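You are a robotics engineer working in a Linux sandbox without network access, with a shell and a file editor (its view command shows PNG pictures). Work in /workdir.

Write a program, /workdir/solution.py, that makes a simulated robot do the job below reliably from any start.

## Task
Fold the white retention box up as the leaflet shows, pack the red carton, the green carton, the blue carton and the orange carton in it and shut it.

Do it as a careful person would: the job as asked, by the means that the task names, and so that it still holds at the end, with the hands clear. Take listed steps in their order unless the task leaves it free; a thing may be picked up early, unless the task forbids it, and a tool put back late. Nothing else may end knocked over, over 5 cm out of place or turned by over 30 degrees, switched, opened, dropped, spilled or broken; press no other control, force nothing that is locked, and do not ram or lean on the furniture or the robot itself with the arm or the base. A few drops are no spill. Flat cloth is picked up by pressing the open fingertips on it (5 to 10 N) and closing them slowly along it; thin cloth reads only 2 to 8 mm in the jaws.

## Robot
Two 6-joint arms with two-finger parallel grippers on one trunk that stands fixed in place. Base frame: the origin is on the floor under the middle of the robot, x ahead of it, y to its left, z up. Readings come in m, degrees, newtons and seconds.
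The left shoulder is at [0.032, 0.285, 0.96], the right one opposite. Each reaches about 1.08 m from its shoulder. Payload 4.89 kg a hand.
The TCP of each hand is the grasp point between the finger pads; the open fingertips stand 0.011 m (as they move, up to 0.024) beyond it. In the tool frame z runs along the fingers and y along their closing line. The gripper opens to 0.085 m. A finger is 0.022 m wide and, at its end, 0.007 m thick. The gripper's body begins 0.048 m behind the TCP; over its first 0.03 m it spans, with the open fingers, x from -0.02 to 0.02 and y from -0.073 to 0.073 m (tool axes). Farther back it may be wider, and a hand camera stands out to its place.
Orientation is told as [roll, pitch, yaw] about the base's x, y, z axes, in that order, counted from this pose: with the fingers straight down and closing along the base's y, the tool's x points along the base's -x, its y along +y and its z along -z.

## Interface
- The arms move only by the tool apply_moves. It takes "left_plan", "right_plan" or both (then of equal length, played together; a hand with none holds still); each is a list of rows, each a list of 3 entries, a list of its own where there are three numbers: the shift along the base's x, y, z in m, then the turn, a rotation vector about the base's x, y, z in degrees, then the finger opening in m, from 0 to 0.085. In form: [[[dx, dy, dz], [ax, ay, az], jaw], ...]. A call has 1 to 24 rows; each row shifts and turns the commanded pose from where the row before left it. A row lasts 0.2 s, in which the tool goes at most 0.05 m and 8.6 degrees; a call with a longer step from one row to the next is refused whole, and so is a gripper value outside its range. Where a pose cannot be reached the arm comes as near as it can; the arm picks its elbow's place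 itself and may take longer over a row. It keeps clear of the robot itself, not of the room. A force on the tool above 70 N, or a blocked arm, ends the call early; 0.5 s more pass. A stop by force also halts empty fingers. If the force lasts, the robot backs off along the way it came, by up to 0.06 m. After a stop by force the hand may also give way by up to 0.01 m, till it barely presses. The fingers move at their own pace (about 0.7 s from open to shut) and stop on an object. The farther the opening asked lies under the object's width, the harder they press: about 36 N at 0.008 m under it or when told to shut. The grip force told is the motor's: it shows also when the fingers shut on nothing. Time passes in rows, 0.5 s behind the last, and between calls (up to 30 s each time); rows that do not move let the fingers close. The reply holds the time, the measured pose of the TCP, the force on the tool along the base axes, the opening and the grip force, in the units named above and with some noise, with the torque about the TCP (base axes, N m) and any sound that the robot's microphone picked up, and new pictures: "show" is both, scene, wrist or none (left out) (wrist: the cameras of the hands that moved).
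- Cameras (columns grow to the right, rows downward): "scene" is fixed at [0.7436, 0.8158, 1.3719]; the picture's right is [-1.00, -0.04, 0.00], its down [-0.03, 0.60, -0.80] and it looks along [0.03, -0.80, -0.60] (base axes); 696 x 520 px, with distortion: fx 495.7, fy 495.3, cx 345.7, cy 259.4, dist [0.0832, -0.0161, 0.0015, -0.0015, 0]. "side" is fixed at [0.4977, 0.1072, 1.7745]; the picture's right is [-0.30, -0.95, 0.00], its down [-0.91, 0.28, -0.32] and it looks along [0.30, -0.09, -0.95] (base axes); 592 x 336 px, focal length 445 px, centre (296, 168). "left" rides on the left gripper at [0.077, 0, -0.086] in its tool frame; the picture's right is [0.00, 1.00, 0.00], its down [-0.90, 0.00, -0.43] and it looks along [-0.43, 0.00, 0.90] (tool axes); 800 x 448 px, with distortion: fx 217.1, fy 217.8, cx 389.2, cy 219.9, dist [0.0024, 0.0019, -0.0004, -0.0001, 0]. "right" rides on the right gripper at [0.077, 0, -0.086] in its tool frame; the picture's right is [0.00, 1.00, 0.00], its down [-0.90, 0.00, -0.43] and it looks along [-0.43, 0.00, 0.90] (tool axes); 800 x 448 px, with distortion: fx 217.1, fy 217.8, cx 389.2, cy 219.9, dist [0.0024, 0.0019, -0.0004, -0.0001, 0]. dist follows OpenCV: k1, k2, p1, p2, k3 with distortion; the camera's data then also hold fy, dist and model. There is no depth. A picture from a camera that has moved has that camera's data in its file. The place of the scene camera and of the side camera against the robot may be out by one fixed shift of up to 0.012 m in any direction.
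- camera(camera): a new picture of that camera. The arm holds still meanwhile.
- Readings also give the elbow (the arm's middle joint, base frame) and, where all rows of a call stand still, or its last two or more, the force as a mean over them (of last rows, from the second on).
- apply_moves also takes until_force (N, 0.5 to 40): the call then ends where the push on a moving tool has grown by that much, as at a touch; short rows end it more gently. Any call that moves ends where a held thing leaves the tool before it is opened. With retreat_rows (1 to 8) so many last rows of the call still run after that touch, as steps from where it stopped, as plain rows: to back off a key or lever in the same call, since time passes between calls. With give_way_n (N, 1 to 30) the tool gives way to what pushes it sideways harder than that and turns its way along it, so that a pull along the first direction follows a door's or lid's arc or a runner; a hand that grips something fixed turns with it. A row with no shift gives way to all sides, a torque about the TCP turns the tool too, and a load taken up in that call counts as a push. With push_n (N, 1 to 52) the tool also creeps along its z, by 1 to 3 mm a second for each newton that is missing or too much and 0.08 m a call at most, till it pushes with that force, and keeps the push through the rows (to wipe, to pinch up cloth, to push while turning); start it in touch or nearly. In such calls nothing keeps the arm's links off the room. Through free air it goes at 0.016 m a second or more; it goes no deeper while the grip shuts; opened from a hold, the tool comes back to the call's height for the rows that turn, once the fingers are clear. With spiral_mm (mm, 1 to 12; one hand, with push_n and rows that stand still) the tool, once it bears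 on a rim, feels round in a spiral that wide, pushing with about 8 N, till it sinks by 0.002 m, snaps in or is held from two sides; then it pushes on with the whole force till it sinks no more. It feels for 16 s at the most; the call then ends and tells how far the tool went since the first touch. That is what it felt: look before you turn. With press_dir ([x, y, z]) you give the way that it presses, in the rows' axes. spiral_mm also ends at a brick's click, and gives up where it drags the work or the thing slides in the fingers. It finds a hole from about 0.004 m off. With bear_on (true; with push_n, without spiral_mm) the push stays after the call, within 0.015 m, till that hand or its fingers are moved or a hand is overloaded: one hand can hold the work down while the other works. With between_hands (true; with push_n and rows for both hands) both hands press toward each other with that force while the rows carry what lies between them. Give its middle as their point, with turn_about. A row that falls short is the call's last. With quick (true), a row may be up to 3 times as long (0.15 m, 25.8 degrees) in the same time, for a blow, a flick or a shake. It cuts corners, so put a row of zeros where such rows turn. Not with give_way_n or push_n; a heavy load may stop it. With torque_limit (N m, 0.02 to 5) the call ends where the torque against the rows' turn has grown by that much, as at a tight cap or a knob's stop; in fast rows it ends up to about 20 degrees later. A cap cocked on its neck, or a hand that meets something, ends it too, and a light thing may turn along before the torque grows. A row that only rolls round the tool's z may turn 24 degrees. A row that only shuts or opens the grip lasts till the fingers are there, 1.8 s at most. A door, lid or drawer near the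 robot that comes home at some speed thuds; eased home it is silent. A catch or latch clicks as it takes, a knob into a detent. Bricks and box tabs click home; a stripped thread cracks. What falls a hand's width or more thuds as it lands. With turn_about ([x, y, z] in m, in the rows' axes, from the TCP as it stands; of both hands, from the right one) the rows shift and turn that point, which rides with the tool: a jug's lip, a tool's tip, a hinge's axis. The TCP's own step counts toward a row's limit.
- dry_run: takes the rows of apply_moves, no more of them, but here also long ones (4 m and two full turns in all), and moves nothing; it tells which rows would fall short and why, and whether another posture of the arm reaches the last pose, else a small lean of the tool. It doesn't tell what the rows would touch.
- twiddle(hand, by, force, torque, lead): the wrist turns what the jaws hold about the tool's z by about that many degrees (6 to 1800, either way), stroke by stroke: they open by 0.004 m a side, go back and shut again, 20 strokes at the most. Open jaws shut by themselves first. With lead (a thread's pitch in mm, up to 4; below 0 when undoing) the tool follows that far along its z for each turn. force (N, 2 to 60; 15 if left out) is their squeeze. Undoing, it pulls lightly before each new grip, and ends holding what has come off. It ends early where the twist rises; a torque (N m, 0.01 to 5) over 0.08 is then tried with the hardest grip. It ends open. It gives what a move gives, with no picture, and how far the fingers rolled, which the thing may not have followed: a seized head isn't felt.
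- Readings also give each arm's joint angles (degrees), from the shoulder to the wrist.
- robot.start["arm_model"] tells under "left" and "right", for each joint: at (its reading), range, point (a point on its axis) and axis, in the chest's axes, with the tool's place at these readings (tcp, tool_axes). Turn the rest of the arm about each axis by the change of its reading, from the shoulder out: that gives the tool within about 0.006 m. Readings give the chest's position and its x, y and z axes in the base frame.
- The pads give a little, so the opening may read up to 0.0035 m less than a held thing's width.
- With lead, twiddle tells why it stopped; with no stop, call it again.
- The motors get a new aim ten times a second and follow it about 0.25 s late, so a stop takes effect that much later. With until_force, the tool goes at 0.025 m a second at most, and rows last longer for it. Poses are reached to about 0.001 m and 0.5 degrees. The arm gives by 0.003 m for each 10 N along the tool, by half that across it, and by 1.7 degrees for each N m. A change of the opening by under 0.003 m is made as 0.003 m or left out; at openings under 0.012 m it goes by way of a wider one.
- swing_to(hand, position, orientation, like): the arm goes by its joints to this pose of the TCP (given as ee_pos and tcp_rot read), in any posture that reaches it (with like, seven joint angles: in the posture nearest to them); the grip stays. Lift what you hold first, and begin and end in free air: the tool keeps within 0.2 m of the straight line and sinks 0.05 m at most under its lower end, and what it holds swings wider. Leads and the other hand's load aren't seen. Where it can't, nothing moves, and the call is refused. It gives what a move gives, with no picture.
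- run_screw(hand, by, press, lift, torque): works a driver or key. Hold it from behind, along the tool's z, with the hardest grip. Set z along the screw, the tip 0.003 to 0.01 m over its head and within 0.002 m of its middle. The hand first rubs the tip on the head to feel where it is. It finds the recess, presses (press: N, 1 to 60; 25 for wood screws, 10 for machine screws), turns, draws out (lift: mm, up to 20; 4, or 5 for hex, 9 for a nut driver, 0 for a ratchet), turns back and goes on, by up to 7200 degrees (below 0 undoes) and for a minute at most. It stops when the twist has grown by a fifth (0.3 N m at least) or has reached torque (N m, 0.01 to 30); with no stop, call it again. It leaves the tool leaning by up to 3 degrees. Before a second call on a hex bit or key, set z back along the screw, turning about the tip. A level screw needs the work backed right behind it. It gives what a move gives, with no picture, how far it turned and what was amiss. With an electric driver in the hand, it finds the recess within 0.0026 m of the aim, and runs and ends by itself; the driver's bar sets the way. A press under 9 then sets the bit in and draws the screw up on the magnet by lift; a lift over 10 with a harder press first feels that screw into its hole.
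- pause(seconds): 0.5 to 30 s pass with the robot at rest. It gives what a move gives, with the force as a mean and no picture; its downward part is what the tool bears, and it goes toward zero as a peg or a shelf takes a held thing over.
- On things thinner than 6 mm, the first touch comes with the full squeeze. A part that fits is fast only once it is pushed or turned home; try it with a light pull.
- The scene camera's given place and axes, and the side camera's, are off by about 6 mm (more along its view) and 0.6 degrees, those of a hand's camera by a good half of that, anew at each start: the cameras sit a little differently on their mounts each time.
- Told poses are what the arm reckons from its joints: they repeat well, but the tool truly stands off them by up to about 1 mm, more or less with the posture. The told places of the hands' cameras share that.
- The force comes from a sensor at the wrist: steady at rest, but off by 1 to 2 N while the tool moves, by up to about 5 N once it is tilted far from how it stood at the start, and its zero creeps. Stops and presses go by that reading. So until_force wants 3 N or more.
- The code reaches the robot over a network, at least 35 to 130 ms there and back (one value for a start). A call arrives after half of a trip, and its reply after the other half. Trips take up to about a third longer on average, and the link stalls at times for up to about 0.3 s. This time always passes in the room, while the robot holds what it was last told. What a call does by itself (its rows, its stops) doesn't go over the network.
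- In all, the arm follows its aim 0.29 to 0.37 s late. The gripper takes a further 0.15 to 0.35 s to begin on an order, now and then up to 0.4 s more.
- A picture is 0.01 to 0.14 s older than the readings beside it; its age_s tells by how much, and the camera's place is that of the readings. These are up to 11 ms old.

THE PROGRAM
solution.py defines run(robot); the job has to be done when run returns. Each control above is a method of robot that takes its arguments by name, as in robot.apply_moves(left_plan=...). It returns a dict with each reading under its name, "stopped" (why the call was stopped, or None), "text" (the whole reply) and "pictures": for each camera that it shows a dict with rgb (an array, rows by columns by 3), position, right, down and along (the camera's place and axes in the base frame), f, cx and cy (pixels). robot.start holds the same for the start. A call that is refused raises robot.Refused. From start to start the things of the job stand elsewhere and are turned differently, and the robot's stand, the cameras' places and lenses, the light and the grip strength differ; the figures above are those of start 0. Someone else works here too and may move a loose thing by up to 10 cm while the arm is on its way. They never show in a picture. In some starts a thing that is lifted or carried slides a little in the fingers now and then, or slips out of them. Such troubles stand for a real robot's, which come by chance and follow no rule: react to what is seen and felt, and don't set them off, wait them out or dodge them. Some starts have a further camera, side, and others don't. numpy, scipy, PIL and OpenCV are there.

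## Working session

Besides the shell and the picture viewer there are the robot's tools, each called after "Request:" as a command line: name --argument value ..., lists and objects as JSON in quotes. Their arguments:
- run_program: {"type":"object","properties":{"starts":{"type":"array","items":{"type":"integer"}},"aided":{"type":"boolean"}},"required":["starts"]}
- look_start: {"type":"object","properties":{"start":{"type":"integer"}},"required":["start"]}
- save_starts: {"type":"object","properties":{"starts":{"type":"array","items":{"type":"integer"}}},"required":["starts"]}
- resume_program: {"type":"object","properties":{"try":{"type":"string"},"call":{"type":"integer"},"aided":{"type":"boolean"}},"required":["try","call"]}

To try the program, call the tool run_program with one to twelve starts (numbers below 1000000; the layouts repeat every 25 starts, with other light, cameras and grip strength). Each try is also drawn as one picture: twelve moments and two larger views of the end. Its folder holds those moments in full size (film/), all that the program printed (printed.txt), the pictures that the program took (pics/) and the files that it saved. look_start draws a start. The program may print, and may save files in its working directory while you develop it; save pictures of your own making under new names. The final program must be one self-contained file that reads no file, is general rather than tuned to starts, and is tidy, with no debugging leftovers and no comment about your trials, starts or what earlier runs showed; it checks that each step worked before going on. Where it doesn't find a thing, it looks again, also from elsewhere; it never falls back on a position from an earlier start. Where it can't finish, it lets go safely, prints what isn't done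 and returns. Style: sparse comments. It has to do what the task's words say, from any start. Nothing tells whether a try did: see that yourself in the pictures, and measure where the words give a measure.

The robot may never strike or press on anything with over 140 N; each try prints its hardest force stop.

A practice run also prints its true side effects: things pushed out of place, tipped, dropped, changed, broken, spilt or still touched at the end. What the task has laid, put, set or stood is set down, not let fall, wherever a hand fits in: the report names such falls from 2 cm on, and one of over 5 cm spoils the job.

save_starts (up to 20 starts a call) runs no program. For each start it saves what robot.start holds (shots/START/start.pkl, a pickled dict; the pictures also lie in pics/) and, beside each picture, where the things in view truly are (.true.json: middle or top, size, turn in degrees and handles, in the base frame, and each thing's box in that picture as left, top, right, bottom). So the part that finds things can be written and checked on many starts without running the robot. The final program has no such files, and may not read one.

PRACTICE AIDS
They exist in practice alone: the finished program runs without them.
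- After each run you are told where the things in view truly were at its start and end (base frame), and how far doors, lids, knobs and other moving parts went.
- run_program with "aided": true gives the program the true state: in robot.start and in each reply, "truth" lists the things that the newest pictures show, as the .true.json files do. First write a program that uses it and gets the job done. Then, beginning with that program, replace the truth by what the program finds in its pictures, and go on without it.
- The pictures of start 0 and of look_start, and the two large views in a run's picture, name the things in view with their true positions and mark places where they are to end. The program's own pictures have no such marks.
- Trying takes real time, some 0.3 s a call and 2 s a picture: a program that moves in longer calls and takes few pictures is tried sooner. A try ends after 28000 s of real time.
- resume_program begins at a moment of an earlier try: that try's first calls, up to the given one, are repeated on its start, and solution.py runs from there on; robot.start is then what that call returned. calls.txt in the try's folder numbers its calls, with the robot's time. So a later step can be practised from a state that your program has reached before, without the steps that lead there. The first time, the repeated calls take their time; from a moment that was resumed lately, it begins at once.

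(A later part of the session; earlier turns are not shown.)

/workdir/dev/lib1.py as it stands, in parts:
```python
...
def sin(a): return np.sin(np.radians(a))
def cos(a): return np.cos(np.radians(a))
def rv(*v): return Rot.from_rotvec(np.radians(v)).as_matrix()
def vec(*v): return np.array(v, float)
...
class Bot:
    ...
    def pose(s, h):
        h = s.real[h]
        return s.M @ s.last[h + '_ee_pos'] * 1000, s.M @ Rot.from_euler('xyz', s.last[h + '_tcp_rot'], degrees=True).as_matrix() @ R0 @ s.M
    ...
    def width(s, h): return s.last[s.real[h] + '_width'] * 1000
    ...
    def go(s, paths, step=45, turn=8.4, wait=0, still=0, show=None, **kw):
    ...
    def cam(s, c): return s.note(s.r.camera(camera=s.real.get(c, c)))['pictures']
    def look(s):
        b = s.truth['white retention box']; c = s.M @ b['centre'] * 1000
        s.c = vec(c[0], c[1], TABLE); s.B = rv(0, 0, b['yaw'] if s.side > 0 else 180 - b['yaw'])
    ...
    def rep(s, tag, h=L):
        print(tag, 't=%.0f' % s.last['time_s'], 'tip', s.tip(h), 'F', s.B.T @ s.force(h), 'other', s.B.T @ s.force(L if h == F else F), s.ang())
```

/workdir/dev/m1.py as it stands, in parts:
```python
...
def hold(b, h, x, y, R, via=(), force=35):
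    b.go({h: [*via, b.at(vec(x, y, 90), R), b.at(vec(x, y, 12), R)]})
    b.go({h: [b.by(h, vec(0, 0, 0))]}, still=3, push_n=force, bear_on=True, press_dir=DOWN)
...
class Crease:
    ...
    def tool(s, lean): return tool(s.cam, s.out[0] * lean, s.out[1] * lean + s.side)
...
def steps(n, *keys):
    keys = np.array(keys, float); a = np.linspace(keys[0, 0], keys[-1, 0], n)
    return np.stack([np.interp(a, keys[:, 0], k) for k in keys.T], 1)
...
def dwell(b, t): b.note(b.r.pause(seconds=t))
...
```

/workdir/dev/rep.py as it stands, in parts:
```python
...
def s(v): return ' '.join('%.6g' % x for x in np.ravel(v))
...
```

View /workdir/runs/027_start19/film.png

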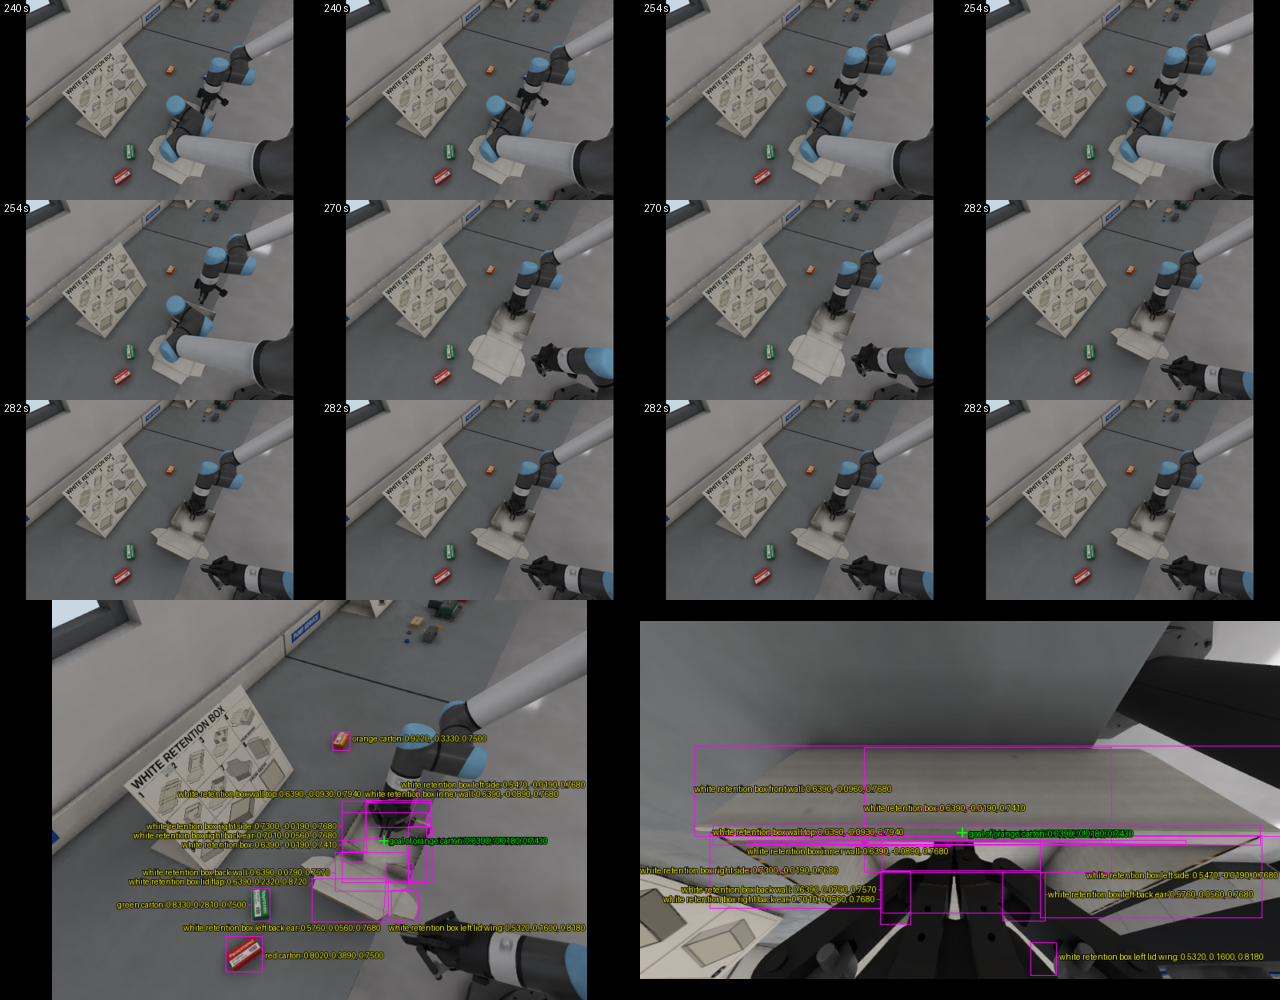

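```bash
cd /workdir; ls tmp | head -50; ls runs; cat dev/rep.py
```

```text
a.png
b.png
frames.pkl
003_start19
004_start19
005_start19
006_start19
007_start19
008_start19
009_start19
010_start19
011_start19
012_start19
013_start19
014_start19
015_start19
016_start19
017_start19
018_start19
019_start19
020_start19
021_start19
022_start19
023_start19
024_start19
025_start19
026_start19
027_start19
"""My own rough stand-in for the robot and the blank, for checking motion geometry offline."""
import numpy as np, mujoco, cv2, sys, os
from scipy.spatial.transform import Rotation as Rot
from scipy.spatial import ConvexHull
import kin
R0 = np.diag([-1., 1., -1.]); T = 0.003; ZT = 0.74
def mir(P): return [(-x, y) for x, y in P]
def flip(P): return [(x, -y) for x, y in P]
def rect(x0, x1, y0, y1): return [(x0, y0), (x1, y0), (x1, y1), (x0, y1)]
EAR = [(94.5, 73.2), (142.5, 73.2), (142.5, 112.5), (132.5, 132.4), (94.5, 132.4)]
WING = [(87, 136), (95.8, 138), (104.7, 143.7), (113.3, 153), (121.5, 165.3), (129.4, 181), (131.7, 190), (131.7, 248.5), (87, 266)]
PAN = {'base': (None, None, None, rect(-91.4, 91.4, -76.5, 76.5), 0),
       'right side': ('base', (91.4, 0), (0, -1), rect(91.4, 144.4, -73.2, 73.2), 146), 'left side': ('base', (-91.4, 0), (0, 1), rect(-144.4, -91.4, -73.2, 73.2), 146),
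       'right back ear': ('right side', (118, 73.2), (1, 0), EAR, 48), 'left back ear': ('left side', (-118, 73.2), (1, 0), mir(EAR), 48),
       'right front ear': ('right side', (118, -73.2), (-1, 0), flip(EAR), 48), 'left front ear': ('left side', (-118, -73.2), (-1, 0), mir(flip(EAR)), 48),
       'front wall': ('base', (0, -76.5), (-1, 0), rect(-92, 92, -129.6, -76.5), 183), 'wall top': ('front wall', (0, -129.6), (-1, 0), rect(-88.5, 88.5, -136.4, -129.6), 177),
       'inner wall': ('wall top', (0, -136.4), (-1, 0), [(-88.3, -136.4), (88.3, -136.4), (85.5, -186.6), (-85.5, -186.6)], 176),
       'back wall': ('base', (0, 76.5), (1, 0), rect(-91.4, 91.4, 76.5, 129.7), 183), 'lid': ('back wall', (0, 129.7), (1, 0), rect(-87, 87, 129.7, 272.7), 174),
       'right lid wing': ('lid', (87, 201), (0, -1), WING, 130), 'left lid wing': ('lid', (-87, 201), (0, 1), mir(WING), 130),
       'lid flap': ('lid', (0, 272.7), (1, 0), [(-82.5, 272.7), (82.5, 272.7), (70.7, 317.5), (-70.7, 317.5)], 165)}
COL = {'red': (.7, .1, .08), 'green': (.05, .45, .2), 'blue': (.08, .15, .6), 'orange': (.85, .35, .05)}
def s(v): return ' '.join('%.6g' % x for x in np.ravel(v))
class Refused(Exception): pass
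class Sim:
    Refused = Refused
    def __init__(S, box=(0.749, -0.095, -2), cartons=None, edge=0.58, ela=16, ty=1.62, mu=0.6, mut=0.5, lock=True, hands=None, pics=False, init=None):
        S.ela = np.radians(ela); S.lock = lock; S.pics = pics; A = []; X = []; S.nm = 0
        def mesh(V): S.nm += 1; A.append(f'<mesh name="m{S.nm}" vertex="{s(V)}"/>'); return f'type="mesh" mesh="m{S.nm}"'
        def panel(n, o):
            par, pv, ax, P, L = PAN[n]; pv = np.array(pv or (0, 0)) / 1000; P = np.array(P) / 1000 - pv
            g = f'<geom name="{n}" {mesh([(x, y, z) for x, y in P for z in (-T / 2, T / 2)])} density="150" rgba=".85 .84 .8 1" friction="{mut}" contype="1" conaffinity="7"/>'
            kids = ''.join(panel(k, pv) for k in PAN if PAN[k][0] == n)
            if par is None: return f'<body name="{n}" pos="{box[0]} {box[1]} {ZT + T / 2}" euler="0 0 {box[2]}"><freejoint name="base"/>{g}{kids}</body>'
            return f'<body name="{n}" pos="{s(pv - o)} 0"><joint name="{n}" axis="{s(ax)} 0" stiffness="{ty * L / 1000 / S.ela}" damping="{L * 1e-4}" armature="3e-5" range="-60 175"/>{g}{kids}</body>'
        def bar(a, b, w, t):
            a, b = np.array(a), np.array(b); d = (b - a) / np.linalg.norm(b - a) * t / 2; n = np.array([-d[1], d[0]])
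            return mesh([(x, *p) for p in (a + n, a - n, b + n, b - n, a - d * .8, b + d * .8) for x in (-w, w)])
        EQ = []; AC = []; hands = hands or {'left': (0.54, 0.2, 1.04), 'right': (0.56, -0.3, 1.03)}
        for h, ct, ca in (('left', 2, 5), ('right', 4, 3)):
            G = f'rgba=".1 .1 .1 1" contype="{ct}" conaffinity="{ca}" friction="{mu}" priority="1"'; F = ''
            for k in (1, -1):
                F += f'''<body pos="0 {k * .0132} -.0775" gravcomp="1"><joint name="{h}{k}a" axis="{k} 0 0" armature="2e-3" damping=".3"/><geom name="{h} link{k}" {bar((0, 0), (k * .037, .044), .0195, .011)} {G} mass=".03"/>
<body pos="0 {k * .037} .044" gravcomp="1"><joint name="{h}{k}b" axis="{-k} 0 0" armature="1e-3"/><geom name="{h} pad{k}" type="box" size=".011 .0035 .01875" pos="0 {-k * .0042} .0258" {G.replace('.1 .1 .1', '.25 .25 .25')} mass=".03"/>
<geom name="{h} foll{k}" {mesh([(x, k * y, z) for x in (-.0075, .0075) for y, z in ((-.004, -.005), (-.004, .03), (.001, .03), (.005, .008), (.023, -.003), (.02, -.012))])} {G} mass=".02"/></body></body>
<body pos="0 {k * .0306} -.0835" gravcomp="1"><joint name="{h}{k}c" axis="{k} 0 0" armature="1e-3"/><geom name="{h} drv{k}" {bar((0, 0), (k * .0315, -.0038), .0075, .011)} {G} mass=".01"/><geom name="{h} cpl{k}" {bar((k * .0315, -.0038), (k * .0376, .0435), .0135, .011)} {G} mass=".02"/></body>'''
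                EQ += [f'<joint joint1="{h}{k}{j}" joint2="{h}1a" solref=".003 1" solimp=".99 .999 .001"/>' for j in 'abc' if (k, j) != (1, 'a')]
            p = s(hands[h])
            X.append(f'''<body name="{h}m" mocap="true" pos="{p}" quat="0 0 1 0"/><body name="{h}" pos="{p}" quat="0 0 1 0" gravcomp="1"><freejoint name="{h}"/><inertial pos="0 0 0" mass="2" diaginertia=".02 .02 .02"/>
<geom name="{h} body" type="cylinder" size=".0375 .028" pos="0 0 -.112" {G}/><geom name="{h} palm" type="box" size=".02 .03 .011" pos="0 0 -.075" {G}/><geom name="{h} wrist" type="cylinder" size=".041 .07" pos="0 0 -.21" {G}/>
<geom name="{h} cam" type="box" size=".014 .018 .014" pos=".084 0 -.101" euler="0 -25 0" {G}/><geom name="{h} stalk" type="box" size=".025 .005 .004" pos=".055 0 -.12" {G}/>{F}</body>''')
            EQ.append(f'<weld body1="{h}m" body2="{h}" solref="-250 -12" solimp=".9 .9 .001" torquescale="1"/>')
            AC.append(f'<position name="{h}" joint="{h}1a" kp="120" forcerange="-4 4"/>')
        for j in ('front wall', 'wall top', 'inner wall'): EQ.append(f'<joint name="lock {j}" joint1="{j}" polycoef="1.5708 0 0 0 0" active="false" solref=".004 1" solimp=".99 .999 .001"/>')
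        cartons = cartons or {'red': (0.802, 0.389, -116), 'green': (0.9, 0.381, 128), 'blue': (0.67, -0.389, -167), 'orange': (0.922, -0.333, 96)}
        for n, c in cartons.items(): X.append(f'<body name="{n}" pos="{c[0]} {c[1]} {ZT + .0105}" euler="0 0 {c[2]}"><freejoint/><geom name="{n}" type="box" size=".033 .018 .0105" mass=".02" rgba="{s(COL[n])} 1" friction="{mut}" contype="1" conaffinity="7"/></body>')
        B = panel('base', None); EX = ''
        xml = f'''<mujoco><compiler angle="degree"/><option timestep="0.001" cone="elliptic" impratio="30" noslip_iterations="2" integrator="implicitfast"/><default><geom solref=".003 1" solimp=".99 .998 .001"/></default><asset>{''.join(A)}</asset><worldbody>
<geom name="table" type="box" size=".4 1 .02" pos="{edge + .4} 0 {ZT - .02}" rgba=".36 .38 .38 1" friction="{mut}" contype="1" conaffinity="7"/>{B}{''.join(X)}</worldbody>
<contact>{EX}<exclude body1="front wall" body2="inner wall"/></contact><equality>{''.join(EQ)}</equality><actuator>{''.join(AC)}</actuator></mujoco>'''
        m = S.m = mujoco.MjModel.from_xml_string(xml); d = S.d = mujoco.MjData(m); m.dof_armature[:3] = .15; m.dof_armature[3:6] = 1e-3; m.dof_armature[6:20] = 3e-4; mujoco.mj_setConst(m, d); mujoco.mj_forward(m, d)
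        S.names = [m.joint(i + 1).name for i in range(14)]; S.ja = np.array([m.joint(n).qposadr[0] for n in S.names]); S.cartons = cartons; S.peak = np.zeros(14); S.len = np.array([PAN[n][4] for n in S.names]) / 146
        assert [m.joint(i + 1).name for i in range(14)] == S.names or print([m.joint(i + 1).name for i in range(14)])
        S.H = ('left', 'right'); S.aim = {h: S.pose(h) for h in S.H}; S.lag = {h: S.pose(h) for h in S.H}; S.jaw = {h: .085 for h in S.H}; S.jw = dict(S.jaw); S.bear = {h: None for h in S.H}
        S.own = np.array([0 if m.geom(g).name.startswith('left ') and m.geom(g).name not in PAN else 1 if m.geom(g).name.startswith('right ') and m.geom(g).name not in PAN else -1 for g in range(m.ngeom)])
        S.F = np.zeros((2, 3)); S.touch = {}; S.locked = False; S.frames = []; S.every = None; S.minq = {}; S.faces = None; S.calls = 0; S.fmax = 0; S.sound = None
        for n, (peak, now) in (init or {}).items():
            for i, k in enumerate(S.names):
                if k.endswith(n): S.peak[i] = peak; d.qpos[S.ja[i]] = m.qpos_spring[S.ja[i]] = np.radians(now)
        S.run(0.2); S.start = S.read(None, 'both')
    def pose(S, h): b = S.d.body(h); return b.xpos.copy(), b.xmat.reshape(3, 3).copy()
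    def width(S, h): return max(0., 2 * (.0055 + .0575 * np.sin(np.radians(40.06) - S.d.joint(h + '1a').qpos[0])))
    def run(S, t):
        m, d = S.m, S.d; f6 = np.zeros(6)
        for _ in range(round(t / .01)):
            for i, h in enumerate(S.H):
                p, R = S.aim[h]
                if S.bear[h] is not None:
                    n, F = S.bear[h]; p = p + n * np.clip((F + S.F[i] @ n) * .0015, -.02, .02) * .01; S.aim[h] = (p, R)
                q, Q = S.lag[h]; q = q + (p - q) * .09; Q = Rot.from_rotvec(Rot.from_matrix(R @ Q.T).as_rotvec() * .09).as_matrix() @ Q if abs(R - Q).max() > 1e-5 else Q; S.lag[h] = (q, Q)
                d.mocap_pos[i] = q; mujoco.mju_mat2Quat(d.mocap_quat[i], Q.ravel())
                S.jw[h] += np.clip(S.jaw[h] - S.jw[h], -.0012, .0012); w = S.jw[h] - (0.004 if S.jw[h] < .0005 else 0); d.ctrl[i] = np.radians(40.06) - np.arcsin((w / 2 - .0055) / .0575)
            for _ in range(5):
                mujoco.mj_step(m, d, 2); q = d.qpos[S.ja]
            r = m.qpos_spring[S.ja]; S.peak = np.maximum(S.peak, np.degrees(q)); r = r + np.maximum(.65 * (q - .175) - r, 0) * .012 + np.minimum(q + .2 + np.maximum(r, 0) * 1.5 - r, 0) * .012; m.qpos_spring[S.ja] = r
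            m.jnt_stiffness[1:15] = S.len * np.interp(S.peak, [0, 10, 20, 35, 60, 85, 104, 180], [1.2, 1.2, .85, .65, .4, .22, .15, .13])
            if S.lock and not S.locked and (abs(np.degrees(q[6:9]) - 90) < 12).all() and abs(np.degrees(q[6:9]).sum() - 270) < 9:
                S.locked = True; d.eq_active[-3:] = 1; S.sound = 'a click'
            F = np.zeros((2, 3))
            for c in range(d.ncon):
                k = d.contact[c]; a, b = S.own[k.geom1], S.own[k.geom2]
                if a < 0 and b < 0: continue
                mujoco.mj_contactForce(m, d, c, f6); f = k.frame.reshape(3, 3).T @ f6[:3]
                if a >= 0: F[a] -= f
                if b >= 0: F[b] += f
                n = (m.geom(k.geom1).name, m.geom(k.geom2).name)
                if f6[0] > .2 and not any('pad' in x for x in n): S.touch[n] = max(S.touch.get(n, (0,)), (round(float(f6[0]), 1), round(d.time, 1)))
            S.F += (F - S.F) * .4; S.fmax = max(S.fmax, np.linalg.norm(S.F, axis=1).max())
            if S.every and round(d.time * 100) % round(S.every * 100) == 0: S.frames.append((d.time, d.geom_xpos.copy(), d.geom_xmat.copy()))
    def clear(S, poses):
        C = {}
        for h in S.H:
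            p, R = poses[h]; q = kin.ik(h, p, R)
            if q is None or (q < kin.LO).any() or (q > kin.HI).any(): return -1, f'{h} joints {q}'
            P = kin.fk(h, q, True)[2]; L = lambda a, b, r: [(*(a + (b - a) * t), r) for t in np.linspace(0, 1, 6)]
            up = P[6] - R[:, 2] * .05; w1 = P[5] + (P[5] - P[6]) * .5; w0 = P[4] + (P[4] - P[5]) * .4
            C[h] = np.array(L(P[1], P[2], .06) + L(P[3], P[4], .045) + L(w0, P[5], .043) + L(w1, P[6], .043) + L(up, p - R[:, 2] * .15, .04))
            low = (C[h][:30, 2] - C[h][:30, 3] - ZT)[C[h][:30, 0] > .52]
            if len(low) and low.min() < .01: return -1, f'{h} arm at the table'
            S.minq[h] = min(S.minq.get(h, 99), q[2])
        a, b = C['left'], C['right']
        return (np.linalg.norm(a[:, None, :3] - b[None, :, :3], axis=2) - a[:, None, 3] - b[None, :, 3]).min(), 'arms meet'
    def apply_moves(S, left_plan=None, right_plan=None, show=None, until_force=None, push_n=None, press_dir=None, bear_on=False, **kw):
        plans = {h: p for h, p in zip(S.H, (left_plan, right_plan)) if p}; stop = None; extra = {}; S.calls += 1
        n = len(next(iter(plans.values())))
        if not 1 <= n <= 24 or any(len(p) != n or any(np.linalg.norm(r[0]) > .05 or np.linalg.norm(r[1]) > (24 if np.linalg.norm(np.cross(r[1], S.pose(h)[1][:, 2])) < .3 else 8.6) or not 0 <= r[2] <= .085 for r in p) for h, p in plans.items()): raise Refused('rows')
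        for h in S.H:
            if h in plans: S.bear[h] = None
            if S.bear[h] is None: S.aim[h] = S.pose(h)
        F0 = S.F.copy()
        if push_n:
            for h in plans: S.bear[h] = (np.array(press_dir, float) / np.linalg.norm(press_dir) if press_dir is not None else S.aim[h][1][:, 2].copy(), push_n)
            for _ in range(60):
                if all(-S.F[S.H.index(h)] @ S.bear[h][0] > push_n * .8 for h in plans): break
                S.run(.05)
        for i in range(n):
            nxt = {h: (S.aim[h][0] + plans[h][i][0], Rot.from_rotvec(np.radians(plans[h][i][1])).as_matrix() @ S.aim[h][1]) if h in plans else S.aim[h] for h in S.H}
            c, why = S.clear(nxt); S.gap = min(getattr(S, 'gap', 1), c)
            if c < 0.005: extra[next(iter(plans)) + ' hand out of reach, approached as far as the arm can'] = f'row {i + 1} {why} {c:.3f}'; break
            k = max([10] + [int(np.linalg.norm(p[i][0]) / .025 / .02) for p in plans.values() if until_force])
            for h in plans: S.jaw[h] = plans[h][i][2]
            for _ in range(k):
                for h in plans: S.aim[h] = (S.aim[h][0] + np.array(plans[h][i][0]) / k, Rot.from_rotvec(np.radians(plans[h][i][1]) / k).as_matrix() @ S.aim[h][1])
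                S.run(.02)
                for h in plans:
                    j = S.H.index(h)
                    if np.linalg.norm(S.F[j]) > 70: stop = f'stopped in row {i + 1} ({h} hand): the force on the tool passed its limit'
                    if until_force and np.linalg.norm(S.F[j] - F0[j]) > until_force: stop = f'stopped in row {i + 1} ({h} hand): the force on the tool changed by as much as was asked'
                if stop: break
            if np.linalg.norm(S.pose('left')[0] - S.pose('right')[0]) < .25:
                g = min((round(mujoco.mj_geomDistance(S.m, S.d, a, b, .05, None) or 1, 4), S.m.geom(a).name, S.m.geom(b).name, round(S.d.time)) for a in np.flatnonzero(S.own == 0) for b in np.flatnonzero(S.own == 1))
                S.hgap = min(getattr(S, 'hgap', (1,)), g)
            if stop:
                for h in plans: S.aim[h] = S.lag[h] = S.pose(h)
                break
            if all(not np.any(p[i][0]) and not np.any(p[i][1]) for p in plans.values()):
                for _ in range(16):
                    if all(abs(S.jaw[h] - S.jw[h]) < 1e-6 for h in plans): break
                    S.run(.1)
        S.run(.6)
        if not bear_on:
            for h in plans: S.bear[h] = None
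        o = S.read(stop, show, plans); o.update(extra); S.run(.15); return o
    def pause(S, seconds): S.run(seconds); return S.read(None)
    def camera(S, camera): o = S.read(None); o['pictures'] = {camera: S.picture(camera)} if S.pics else {camera: None}; return o
    def picture(S, c):
        if c in S.H:
            p, R = S.pose(c); o = dict(position=p + R @ [.077, 0, -.086], right=R[:, 1], down=R @ [-.9023, 0, -.4311], along=R @ [-.4311, 0, .9023], f=217.1, cx=389.2, cy=219.9); size = (800, 448)
        else: o = look([.7436, .8158, 1.3719], [.77, 0, .75], 495., (696, 520)) if c == 'scene' else look([.5, .1, 1.77], [.8, 0, .74], 445., (592, 336)); size = (696, 520) if c == 'scene' else (592, 336)
        o['rgb'] = S.render(o, size, skip=(c + ' cam', c + ' stalk')); o['age_s'] = .03; return o
    def read(S, stop, show=None, moved=('left', 'right')):
        o = {'stopped': stop, 'text': '', 'time_s': round(S.d.time, 1), 'pictures': {}}
        if S.sound: o['sound'] = S.sound; S.sound = None
        for i, h in enumerate(S.H):
            p, R = S.pose(h); q = kin.ik(h, p, R)
            o.update({h + '_ee_pos': p.round(4).tolist(), h + '_tcp_rot': Rot.from_matrix(R @ R0).as_euler('xyz', degrees=True).round(2).tolist(), h + '_contact_force': S.F[i].round(1).tolist(), h + '_ft_torque': [0, 0, 0], h + '_width': round(S.width(h), 4), h + '_finger_force': 0., h + '_joint angles': np.insert(q if q is not None else np.zeros(6), 2, 0).tolist()})
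        if show and S.pics:
            for c in ([] if show == 'scene' else list(moved)) + ([] if show == 'wrist' else ['scene']): o['pictures'][c] = S.picture(c)
        def thing(n, b):
            b = S.d.body(b); R = b.xmat.reshape(3, 3); return dict(name=n, centre=b.xpos.round(4).tolist(), yaw=round(np.degrees(np.arctan2(R[1, 0], R[0, 0])), 1), tilt=round(np.degrees(np.arccos(min(1, R[2, 2])))))
        o['truth'] = [thing('white retention box', 'base')] + [thing(n + ' carton', n) for n in S.cartons] + [dict(name='white retention box ' + n, now=round(np.degrees(S.d.qpos[a]), 1)) for n, a in zip(S.names, S.ja)]
        return o
    def render(S, c, size, state=None, skip=()):
        m = S.m
        if S.faces is None:
            S.faces = []
                z = m.geom_size[g]; t = m.geom_type[g]
                if t == 7: a = m.mesh_vertadr[m.geom_dataid[g]]; V = m.mesh_vert[a:a + m.mesh_vertnum[m.geom_dataid[g]]].astype(float)
                elif t == 6: V = np.array([(x, y, w) for x in (-1, 1) for y in (-1, 1) for w in (-1, 1)]) * z
                else: V = np.array([(z[0] * np.cos(a), z[0] * np.sin(a), w * z[1]) for a in np.arange(12) * np.pi / 6 for w in (-1, 1)])
                for e in np.unique(ConvexHull(V).equations.round(3), axis=0):
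                    P = V[abs(V @ e[:3] + e[3] - (V @ e[:3] + e[3]).max()) < 3e-4]
                    if len(P) < 3: continue
                    u = P[0] - P.mean(0); v = np.cross(e[:3], u); S.faces.append((g, P[np.argsort(np.arctan2((P - P.mean(0)) @ v, (P - P.mean(0)) @ u))], e[:3]))
        xp, xm = state or (S.d.geom_xpos, S.d.geom_xmat); W, H = size; img = np.full((H, W, 3), 150, np.uint8); zb = np.zeros((H, W), np.float32); C = np.array([c['right'], c['down'], c['along']])
        for g, P, n in S.faces:
            if m.geom(g).name in skip: continue
            R = xm[g].reshape(3, 3); X = (P @ R.T + xp[g] - c['position']) @ C.T; nw = R @ n; nc = C @ nw; d0 = nc @ X[0]
            if d0 >= -1e-6 or X[:, 2].max() < .02: continue
            if X[:, 2].min() < .02:
                Y = []
                for a, b in zip(X, np.roll(X, -1, 0)):
                    if a[2] >= .02: Y.append(a)
                    if (a[2] >= .02) != (b[2] >= .02): Y.append(a + (b - a) * (.02 - a[2]) / (b[2] - a[2]))
                X = np.array(Y)
            uv = X[:, :2] / X[:, 2:] * c['f'] + [c['cx'], c['cy']]; a = np.clip(uv.min(0).astype(int) - 1, 0, size); b = np.clip(uv.max(0).astype(int) + 2, 0, size)
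            if (b <= a).any(): continue
            u, v = np.arange(a[0], b[0], dtype='f4')[None], np.arange(a[1], b[1], dtype='f4')[:, None]; k = np.ones((b[1] - a[1], b[0] - a[0]), bool)
            for p, q in zip(uv, np.roll(uv, -1, 0)): k &= (q[0] - p[0]) * (v - p[1]) - (q[1] - p[1]) * (u - p[0]) <= 0
            iz = (nc[0] * (u - c['cx']) / c['f'] + nc[1] * (v - c['cy']) / c['f'] + nc[2]) / d0; Z = zb[a[1]:b[1], a[0]:b[0]]; k &= iz > Z; Z[k] = iz[k]
            col = m.geom_rgba[g, :3] * (.62 + .3 * nw @ [.45, .25, .85]); img[a[1]:b[1], a[0]:b[0]][k] = np.clip(col * 255 + (25 * nw @ [.3, .6, .7] + 15 if S.own[g] >= 0 else 0), 0, 255)
        return img
    def film(S, path, eye, at, times, cols=4, size=(480, 360), f=520):
        ims = []
        for t in times:
            tt, xp, xm = min(S.frames, key=lambda a: abs(a[0] - t)); im = S.render(look(eye, at, f, size), size, (xp, xm)); cv2.putText(im, '%.1f' % tt, (4, 16), 0, .5, (255, 255, 0)); ims.append(im)
        while len(ims) % cols: ims.append(ims[0] * 0)
        cv2.imwrite(path, np.vstack([np.hstack(ims[i:i + cols]) for i in range(0, len(ims), cols)])[..., ::-1])
def look(eye, at, f, size):
    z = np.subtract(at, eye); z /= np.linalg.norm(z); x = np.cross(z, [0, 0, 1]); x /= np.linalg.norm(x)
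    return dict(position=np.array(eye, float), right=x, down=np.cross(z, x), along=z, f=f, cx=size[0] / 2, cy=size[1] / 2)
def play(files, **kw):
    S = Sim(**kw); S.every = 0.2; ns = {}; exec(compile(''.join(open(f).read() for f in files), 'prog', 'exec'), ns); S.ns = ns
    return S, ns
```

```bash
cd /workdir; for r in 003 004 005; do ls runs/${r}_start19/pics | grep png | head -30 | tr '\n' ' '; echo; done; cat dev/e1.py | head -40; cat dev/t2.py dev/fl.py dev/camlib.py
```

```text
000_left.png 000_right.png 000_scene.png 000_side.png 001_left.png 001_right.png 001_scene.png 002_left.png 002_scene.png 003_left.png 003_scene.png 005_left.png 005_scene.png 006_left.png 006_scene.png 007_left.png 007_scene.png 
000_left.png 000_right.png 000_scene.png 000_side.png 002_left.png 003_left.png 005_left.png 006_left.png 016_left.png 018_left.png 019_left.png 020_left.png 022_left.png 023_left.png 028_side.png 029_left.png 
000_left.png 000_right.png 000_scene.png 000_side.png 010_left.png 019_left.png 027_left.png 050_left.png 
def run(robot):
    b = Bot(robot)
    print(type(robot.start.get('truth')), str(robot.start.get('truth'))[:300])
    print([m for m in dir(robot) if not m.startswith('_')])
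    c, yaw = b.box()
    o = b.go(right=[([0.55,-0.45,1.05], rpy(0,0,0), 0.085)], left=[([c[0]+0.05, c[1]+0.06, 0.97], rpy(0,25,0), 0.085)], show='both')
    print(o['text']); print(o.keys()); b.rep()
    o = b.go(left=[([c[0]+0.05, c[1]-0.08, 0.80], rpy(0,25,0), 0.085)], show='both'); b.rep()
    o = b.go(left=[([c[0]+0.05, c[1]+0.22, 0.80], rpy(0,25,0), 0.085)], show='both'); b.rep()
    o = b.go(left=[([c[0]+0.05, c[1]+0.1, 0.95], rpy(0,0,0), 0.085)])
    o = b.go(left=[([0.93, 0.0, 0.98], rpy(0,-10,0), 0.085)], show='both'); b.rep()
    o = b.go(left=[([0.95, 0.0, 1.05], rpy(0,-40,0), 0.085)], show='both'); b.rep()
    o = b.go(left=[([0.7, 0.2, 0.95], rpy(0,0,0), 0.0)], show='both', still=4); b.rep()
    print(robot.dry_run(left_plan=[[[0.8,0,0],[0,0,0],0.0]]))
import rep, time, numpy as np, pickle, sys
S, ns = rep.play(sys.argv[1].split(), **{**dict(mu=1.0, mut=0.3, box=(0.685,-0.05,0)), **(eval('dict(%s)' % sys.argv[2]) if len(sys.argv) > 2 else {})}); t = time.time(); ns['run'](S); print('%.0f s sim, gap %.3f' % (S.d.time, S.gap), S.touch, getattr(S, 'hgap', None), {k: round(float(v)) for k, v in S.minq.items()})
print(open('log.txt').read()[:9000])
pickle.dump(S.frames, open('../tmp/frames.pkl', 'wb'))
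import rep, pickle, sys, numpy as np
S = rep.Sim(box=(0.68,0,0)); S.frames = pickle.load(open('../tmp/frames.pkl', 'rb'))
a = [eval(x) for x in sys.argv[1:]]
S.film('../tmp/a.png', a[0], a[1], np.linspace(*a[2]), size=(400,300), f=a[3] if len(a)>3 else 450)
import numpy as np, cv2, json, glob, os
from scipy.spatial.transform import Rotation as Rot
def load(png):
    c = json.load(open(png[:-4] + '.json')); c = {k: (np.array(v) if isinstance(v, list) else v) for k, v in c.items()}
    c['rgb'] = cv2.imread(png)[..., ::-1].copy(); return c
def proj(c, P):
    R = np.array([c['right'], c['down'], c['along']]); X = (P - c['position']) @ R.T
    z = np.maximum(X[..., 2], 1e-3); x = X[..., 0] / z; y = X[..., 1] / z; k1, k2, p1, p2, k3 = c.get('dist', np.zeros(5)); r = np.minimum(x * x + y * y, 8)
    g = 1 + k1 * r + k2 * r * r + k3 * r ** 3
    return np.stack([(x * g + 2 * p1 * x * y + p2 * (r + 2 * x * x)) * c['f'] + c['cx'], (y * g + p1 * (r + 2 * y * y) + 2 * p2 * x * y) * c.get('fy', c['f']) + c['cy']], -1)
def lastrun(): return max(glob.glob('/workdir/runs/*'), key=os.path.getmtime)
```

```bash
cd /workdir; ./mont "/workdir/runs/003_start19/pics/006_left.png" "(150,0,650,330)" 1 2.4
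```

```text
(no output)
```

View /workdir/tmp/a.png

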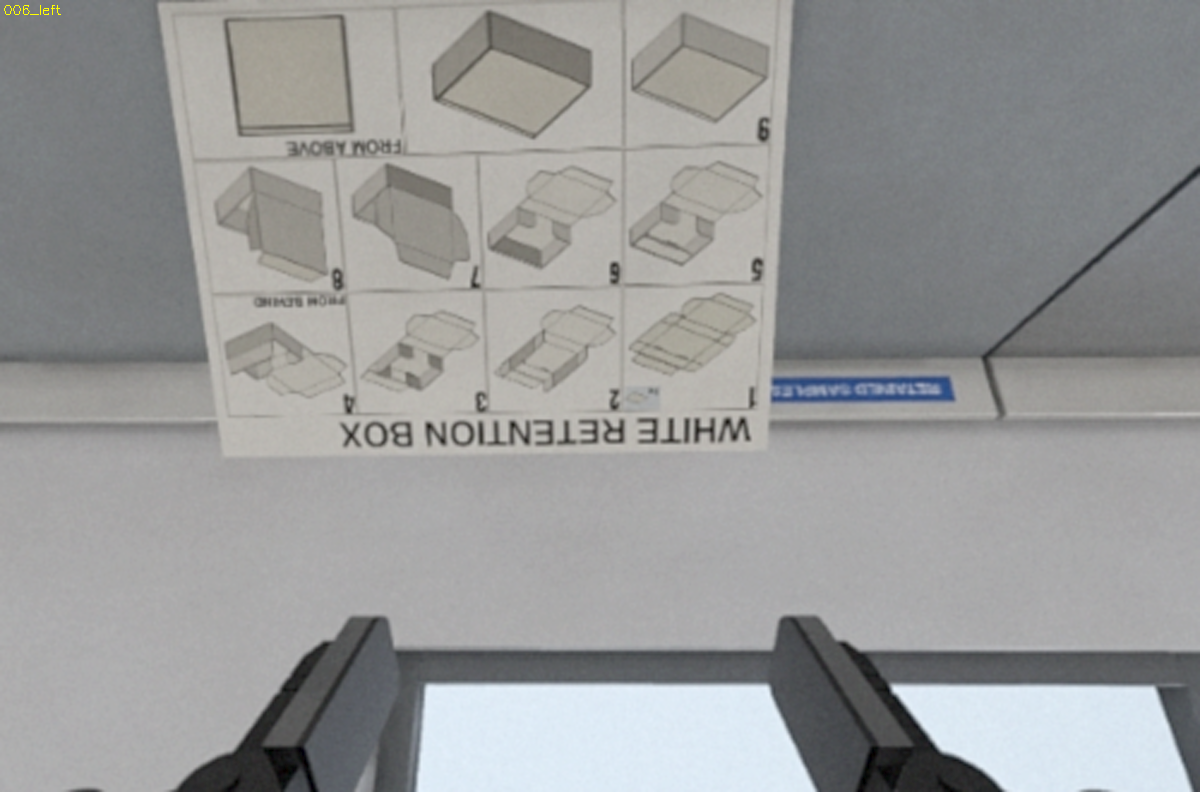

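```bash
cd /workdir/dev; cat kin.py | head -60; cat > m2.py <<'EOF'
class Lid:
    """The lid's own frame while the back wall stands at beta: x across, u from the lid's crease, n off its inner face."""
    def __init__(s, b, beta): s.b = b; s.G = rv(beta - 90, 0, 0)
    def at(s, x, u, n, R, jaw=0, off=(0, 0)): return s.b.at(vec(0, 76.5, 1.5) + s.G @ vec(x, -n, 53.2 + u), s.G @ R, jaw, off)
def wing_fork(b, sx, beta, top=108):
    lid = Lid(b, beta)
    def W(a, jaw, u=106, lead=0): return lid.at(sx * (87 + 33 * cos(a)), u, 33 * sin(a), tool(180 - sx * (a + lead)), jaw)
    b.go({L: [W(0, 70, 215)]}, still=2); b.go({L: [W(0, 70), W(0, 6)]}, still=2); b.rep('fork %.1f' % b.width(L))
    b.go({L: [W(a, 6, lead=6) for a in np.linspace(0, top, 15)[1:]]}, still=2); b.rep('wing'); dwell(b, 1.5)
    b.go({L: [W(a, 6, lead=k) for a, k in steps(6, (top, 6), (64, 0))[1:]] + [W(64, 25)]}, still=2)
    b.go({L: [W(64, 25, 215)]}); b.rep('wing rest')
def wing_pinch(b, sx, beta, gap=22.5):
    lid = Lid(b, beta); R = tool(180, sx * 55)
    def W(x, hi, lo, u=91): return lid.at(sx * (x + 6.3), u, (hi + lo) / 2, R, hi - lo)
    b.go({L: [W(150, 26, -20, 190), W(118, 26, -20)]}, still=1)
    b.go({L: [W(80, 26, -12), W(60, 26, -3), W(43, gap, -1.5)]}, step=6, still=2); b.rep('pinch %.1f' % b.width(L)); dwell(b, 3)
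    b.go({L: [W(60, 28, -3), W(80, 28, -12), W(110, 28, -20)]}, step=8); b.go({L: [W(150, 28, -20, 190)]}); b.rep('pinch rest')
def flap_fork(b, beta, top=105, rest=60):
    lid = Lid(b, beta)
    def W(a, jaw, x=-58, lead=0): return lid.at(x, 143 + 28 * cos(a), 28 * sin(a), rv(a + lead, 0, 0) @ tool(0, -60), jaw)
    b.go({L: [W(0, 60, -120)]}, still=2); b.go({L: [W(0, 60), W(0, 6)]}, still=2); b.rep('fork %.1f' % b.width(L))
    b.go({L: [W(a, 6, lead=6) for a in np.linspace(0, top, 15)[1:]]}, still=2); b.rep('flap'); dwell(b, 1.5)
    b.go({L: [W(a, 6, lead=k) for a, k in steps(6, (top, 6), (rest, 0))[1:]] + [W(rest, 25)]}, still=2)
    b.go({L: [W(rest, 25, -130)]}); b.rep('flap rest')
def beta(b): return b.truth['white retention box back wall']['now']
EOF
cat > r8.py <<'EOF'
def run(robot):
    try: job(robot)
    except Halt: pass
def job(robot):
    b = Bot(robot); b.look()
    if b.pose(F)[0][2] > 900:
        hold(b, F, 10, -10, tool(-90, 0, -18)); b.go({L: [b.at(vec(-120, 256, 110), tool(180, -55))]})
    b.go({L: [b.at(vec(-170, 280, 200), tool(180, -30, 30))]})
    for sx in (1, -1):
        if sx == 1: b.go({L: [Lid(b, beta(b)).at(0, 240, 20, tool(180))]})
        wing_fork(b, sx, beta(b)); b.cam(L); wing_pinch(b, sx, beta(b)); b.cam(L)
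        if sx == 1: b.go({L: [Lid(b, beta(b)).at(100, 240, 20, tool(180)), Lid(b, beta(b)).at(-100, 240, 20, tool(180))]})
    flap_fork(b, beta(b)); b.cam(L); b.cam('scene')
EOF
INIT="init={'side':(152,90),'ear':(145,85),'front wall':(90,90),'wall top':(97,90),'inner wall':(100,90),'back wall':(87,46)}"
python t2.py "lib1.py m1.py m2.py r8.py" "box=(0.637,-0.02,0),mu=0.6,mut=0.5,$INIT" | cut -c1-260
```

```text
import numpy as np
from scipy.spatial.transform import Rotation as Rot
LO = np.array([-170, -95, 2, -66, -170, -175.]); HI = np.array([170, 112, 164, 273, 170, 175.])
M = np.diag([1., -1., 1.])
def _r(ax, a): return Rot.from_rotvec(np.array(ax, float) * a).as_matrix()
def fk(h, q, pts=False):
    q = np.radians(q)
    R = _r([0, 0, -1], q[0]); b = np.array([0.06, 0.42, 0.96]); P = [b, b + R @ [0, -0.138, 0]]
    R = R @ _r([0, 1, 0], q[1]); P.append(b + R @ [0, -0.138, 0.425]); p = b + R @ [0, -0.007, 0.425]; P.append(p)
    R = R @ _r([0, 1, 0], q[2]); p = p + R @ [0, 0, 0.392]; P.append(p)
    p = p + R @ [0, -0.127, 0]; P.append(p)
    R = R @ _r([0, -1, 0], q[3]) @ _r([0, 1, 0], 0); p = p + R @ [0.1, 0, 0] if False else p
    R = _r([0, 0, -1], q[0]) @ _r([0, 1, 0], q[1] + q[2] - q[3]); p = p + R @ [0.1, 0, 0]; P.append(p)
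    R = R @ _r([1, 0, 0], q[4] - np.pi / 2) @ _r([0, 0, 1], q[5]) @ np.diag([-1., 1, -1]); p = p + R[:, 2] * 0.242; P.append(p)
    if h == 'right': p = M @ p; R = M @ R @ M; P = [M @ x for x in P]
    return (p, R, P) if pts else (p, R)
def ik(h, p, R, flip=False):
    if h == 'right': p = M @ p; R = M @ R @ M
    w = p - R[:, 2] * 0.242 - [0.06, 0.42, 0.96]
    r = np.hypot(w[0], w[1])
    if r < 0.14: return None
    q1 = -(np.arctan2(w[1], w[0]) + np.arcsin(0.134 / r))
    c, s = np.cos(q1), np.sin(q1); A = np.array([[c, s, 0], [-s, c, 0], [0, 0, 1]])
    B = A.T @ R @ np.diag([-1., 1, -1]); w = A.T @ w
    e = np.arcsin(np.clip(-B[1, 2], -1, 1)); t = np.arctan2(B[0, 2], B[2, 2]); q6 = np.arctan2(B[1, 0], B[1, 1])
    if flip: e = -np.pi - e; t += np.pi; q6 = (q6 + 2 * np.pi) % (2 * np.pi) - np.pi
    x = w[0] - 0.1 * np.cos(t); z = w[2] + 0.1 * np.sin(t); d2 = x * x + z * z
    c3 = (d2 - 0.425 ** 2 - 0.392 ** 2) / (2 * 0.425 * 0.392)
    if abs(c3) > 1: return None
    q3 = np.arccos(c3); q2 = np.arctan2(x, z) - np.arctan2(0.392 * np.sin(q3), 0.425 + 0.392 * c3)
    return np.degrees([q1, q2, q3, q2 + q3 - t, e + np.pi / 2, q6])
def ok(h, p, R, m=0):
    q = ik(h, np.array(p, float), R)
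    return q is not None and (q >= LO + m).all() and (q <= HI - m).all()
30 s sim, gap -1.000 {('lid flap', 'left cpl-1'): (3.4, 18.5)} None {'left': 26, 'right': 93}
  note ['sound: a click']
fork 6.0 t=15 tip [120.  195.4 107.4] F [0. 0. 0.] other [-0.1  0.6 35.8] RS=89 RBE=86 RFE=90 LS=89 LBE=86 LFE=90 FW=90 WT=90 IW=90 BW=42 box [637.  -20.1 741.6] 0.0 0
wing t=19 tip [ 77.2 175.  131. ] F [1.1 2.5 2. ] other [-1.2  1.8 34.6] RS=89 RBE=86 RFE=90 LS=89 LBE=86 LFE=90 FW=90 WT=90 IW=90 BW=42 L=-1 RLW=104 LF=-4 box [636.6 -19.8 741.6] 0.4 0
wing rest t=28 tip [101.5 257.1 202.1] F [0. 0. 0.] other [-1.3  1.6 36.7] RS=89 RBE=86 RFE=90 LS=89 LBE=86 LFE=90 FW=90 WT=90 IW=90 BW=42 RLW=60 box [636.5 -19.9 741.6] 0.6 0
  note ['left hand out of reach, approached as far as the arm can: row 7 left joints None -1.000']
STOP None t=30 tip [133.3 257.8 177.3] F [0. 0. 0.] other [-1.2  1.4 33.1] RS=89 RBE=86 RFE=90 LS=89 LBE=86 LFE=90 FW=90 WT=90 IW=90 BW=42 RLW=60 box [636.5 -19.9 741.6] 0.6 0
```

```bash
cd /workdir/dev; cat > m2.py <<'EOF'
class Lid:
    """The lid's own frame at these two crease angles: x across, u from the lid's crease, n off its inner face."""
    def __init__(s, b, beta, theta=0):
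        s.b = b; s.G = rv(beta + theta - 90, 0, 0); s.o = vec(0, 76.5 + 53.2 * cos(beta), 1.5 + 53.2 * sin(beta))
    def point(s, x, u, n): return s.o + s.G @ vec(x, -n, u)
    def at(s, x, u, n, R, jaw=0, off=(0, 0)): return s.b.at(s.point(x, u, n), s.G @ R, jaw, off)
def wing_fork(b, sx, beta, top=105):
    lid = Lid(b, beta)
    def W(a, jaw, u=106, lead=0): return lid.at(sx * (87 + 33 * cos(a)), u, 33 * sin(a), tool(180 - sx * (a + lead)), jaw)
    b.go({L: [W(0, 70, 215)]}, still=2); b.go({L: [W(0, 70), W(0, 6)]}, still=2); b.rep('fork %.1f' % b.width(L))
    b.go({L: [W(a, 6, lead=6) for a in np.linspace(0, top, 15)[1:]]}, still=2); b.rep('wing'); dwell(b, 1.5)
    b.go({L: [W(a, 6, lead=k) for a, k in steps(6, (top, 6), (60, 0))[1:]] + [W(60, 25)]}, still=2)
    b.go({L: [W(60, 25, 215)]}); b.rep('wing rest')
def flap_fork(b, beta, top=105, rest=60):
    lid = Lid(b, beta)
    def W(a, jaw, out=0, lead=0):
        R = rv(a + lead, 0, 0) @ tool(0, -50); w = vec(-58, 143, 0) + vec(0, cos(a), sin(a)) * 24 + out * vec(-sin(50), cos(a) * cos(50), sin(a) * cos(50))
        return lid.at(*w, R, jaw)
    b.go({L: [W(0, 60, 60)]}, still=2); b.go({L: [W(0, 60), W(0, 6)]}, still=2); b.rep('fork %.1f' % b.width(L))
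    b.go({L: [W(a, 6, lead=6) for a in np.linspace(0, top, 15)[1:]]}, still=2); b.rep('flap'); dwell(b, 1.5)
    b.go({L: [W(a, 6, lead=k) for a, k in steps(6, (top, 6), (rest, 0))[1:]] + [W(rest, 25)]}, still=2)
    b.go({L: [W(rest, 25, 60)]}); b.rep('flap rest')
def wing_press(b, sx, beta, top=155):
    def W(beta, x, n, lean): return b.at(Lid(b, beta).point(sx * x, 85, n), tool(180, sx * lean), 0, (sx * 11, 0))
    def on(a, depth=11): return 87 + (44.7 - depth) * cos(a) + 1.5 * sin(a), (44.7 - depth) * sin(a) - 1.5 * cos(a)
    b.go({L: [W(beta, 130, 100, 8), W(beta, 130, 20, 8)]})
    b.go({L: [W(beta, 108, 20, 8), W(beta, 80, 30, 8)]}, step=8, still=1); b.rep('upright')
    b.go({L: [W(a, 80, 30, 8) for a in np.linspace(beta, 0, 7)[1:]]}, still=1); b.rep('down')
    b.go({L: [W(0, *on(a), 5) for a in np.linspace(112, top, 7)]}, still=2); b.rep('pressed'); dwell(b, 3)
    b.go({L: [W(0, *on(a), 5) for a in np.linspace(top, 110, 5)[1:]] + [W(15, 82, 30, 8), W(15, 115, 30, 8), W(15, 115, 110, 8)]}); b.rep('press rest')
def beta(b): return b.truth['white retention box back wall']['now']
def step8(b):
    b.go({L: [b.at(vec(-170, 280, 200), tool(180, -30, 30))]})
    wing_fork(b, -1, beta(b)); b.cam(L)
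    b.go({L: [Lid(b, beta(b)).at(0, 225, 20, tool(180))]}); wing_fork(b, 1, beta(b)); b.cam(L)
    b.go({L: [Lid(b, beta(b)).at(0, 240, 20, tool(180))]}); flap_fork(b, beta(b)); b.cam(L)
EOF
cat > r8.py <<'EOF'
def run(robot):
    try: job(robot)
    except Halt: pass
def job(robot):
    b = Bot(robot); b.look()
    if b.pose(F)[0][2] > 900:
        hold(b, F, 10, -10, tool(-90, 0, -18)); b.go({L: [b.at(vec(-120, 256, 110), tool(180, -55))]})
    step8(b)
    for sx in (-1, 1): wing_press(b, sx, beta(b)); b.cam(L)
EOF
INIT="init={'side':(152,90),'ear':(145,85),'front wall':(90,90),'wall top':(97,90),'inner wall':(100,90),'back wall':(87,42)}"
python t2.py "lib1.py m1.py m2.py r8.py" "box=(0.637,-0.02,0),mu=0.6,mut=0.5,$INIT" | sed 's/RS=.*IW=90//' | cut -c1-360
```

```text
60 s sim, gap -1.000 {('lid flap', 'left cpl-1'): (3.2, 37.0)} None {'left': 84, 'right': 93}
  note ['sound: a click']
fork 6.0 t=14 tip [-120.   203.    98.1] F [0. 0. 0.] other [-0.1  0.6 34.9]  BW=37 box [637.  -20.1 741.6] -0.0 0
wing t=18 tip [-79.  184.  123.7] F [-1.9  0.7  0.2] other [ 0.7  2.1 28.7]  BW=38 LLW=102 LF=-2 box [637.2 -19.9 741.7] -0.2 0
wing rest t=28 tip [-103.5  272.3  187.1] F [0. 0. 0.] other [ 0.3  1.  39. ]  BW=37 LLW=59 box [637.2 -19.9 741.6] -0.3 0
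fork 6.0 t=34 tip [120.  203.   98.2] F [0. 0. 0.] other [ 0.1  0.7 35.3]  BW=37 LLW=59 box [637.2 -20.  741.6] -0.3 0
wing t=38 tip [ 78.9 184.1 123.6] F [2.1 2.3 1.6] other [-0.9  1.5 34.7]  BW=38 L=-1 RLW=102 LLW=59 LF=-2 box [636.7 -19.7 741.6] 0.2 0
wing rest t=48 tip [103.5 272.2 187.1] F [0. 0. 0.] other [-0.7  0.9 21.9]  BW=38 RLW=59 LLW=59 box [636.5 -19.8 741.6] 0.5 0
fork 6.0 t=57 tip [-58.  251.2 135.5] F [0. 0. 0.] other [-0.8  1.1 36.1]  BW=38 RLW=59 LLW=59 box [636.6 -19.9 741.6] 0.5 0
  note ['left hand out of reach, approached as far as the arm can: row 9 left joints [  19.2   24.6  135.3  207.1  113.2 -177.4] -1.000']
STOP None t=60 tip [-58.3 232.8 146. ] F [-0.3  3.9  5.3] other [-0.5  0.9 24.5]  BW=35 L=3 RLW=59 LLW=59 LF=49 box [636.5 -19.8 741.6] 0.6 0
```

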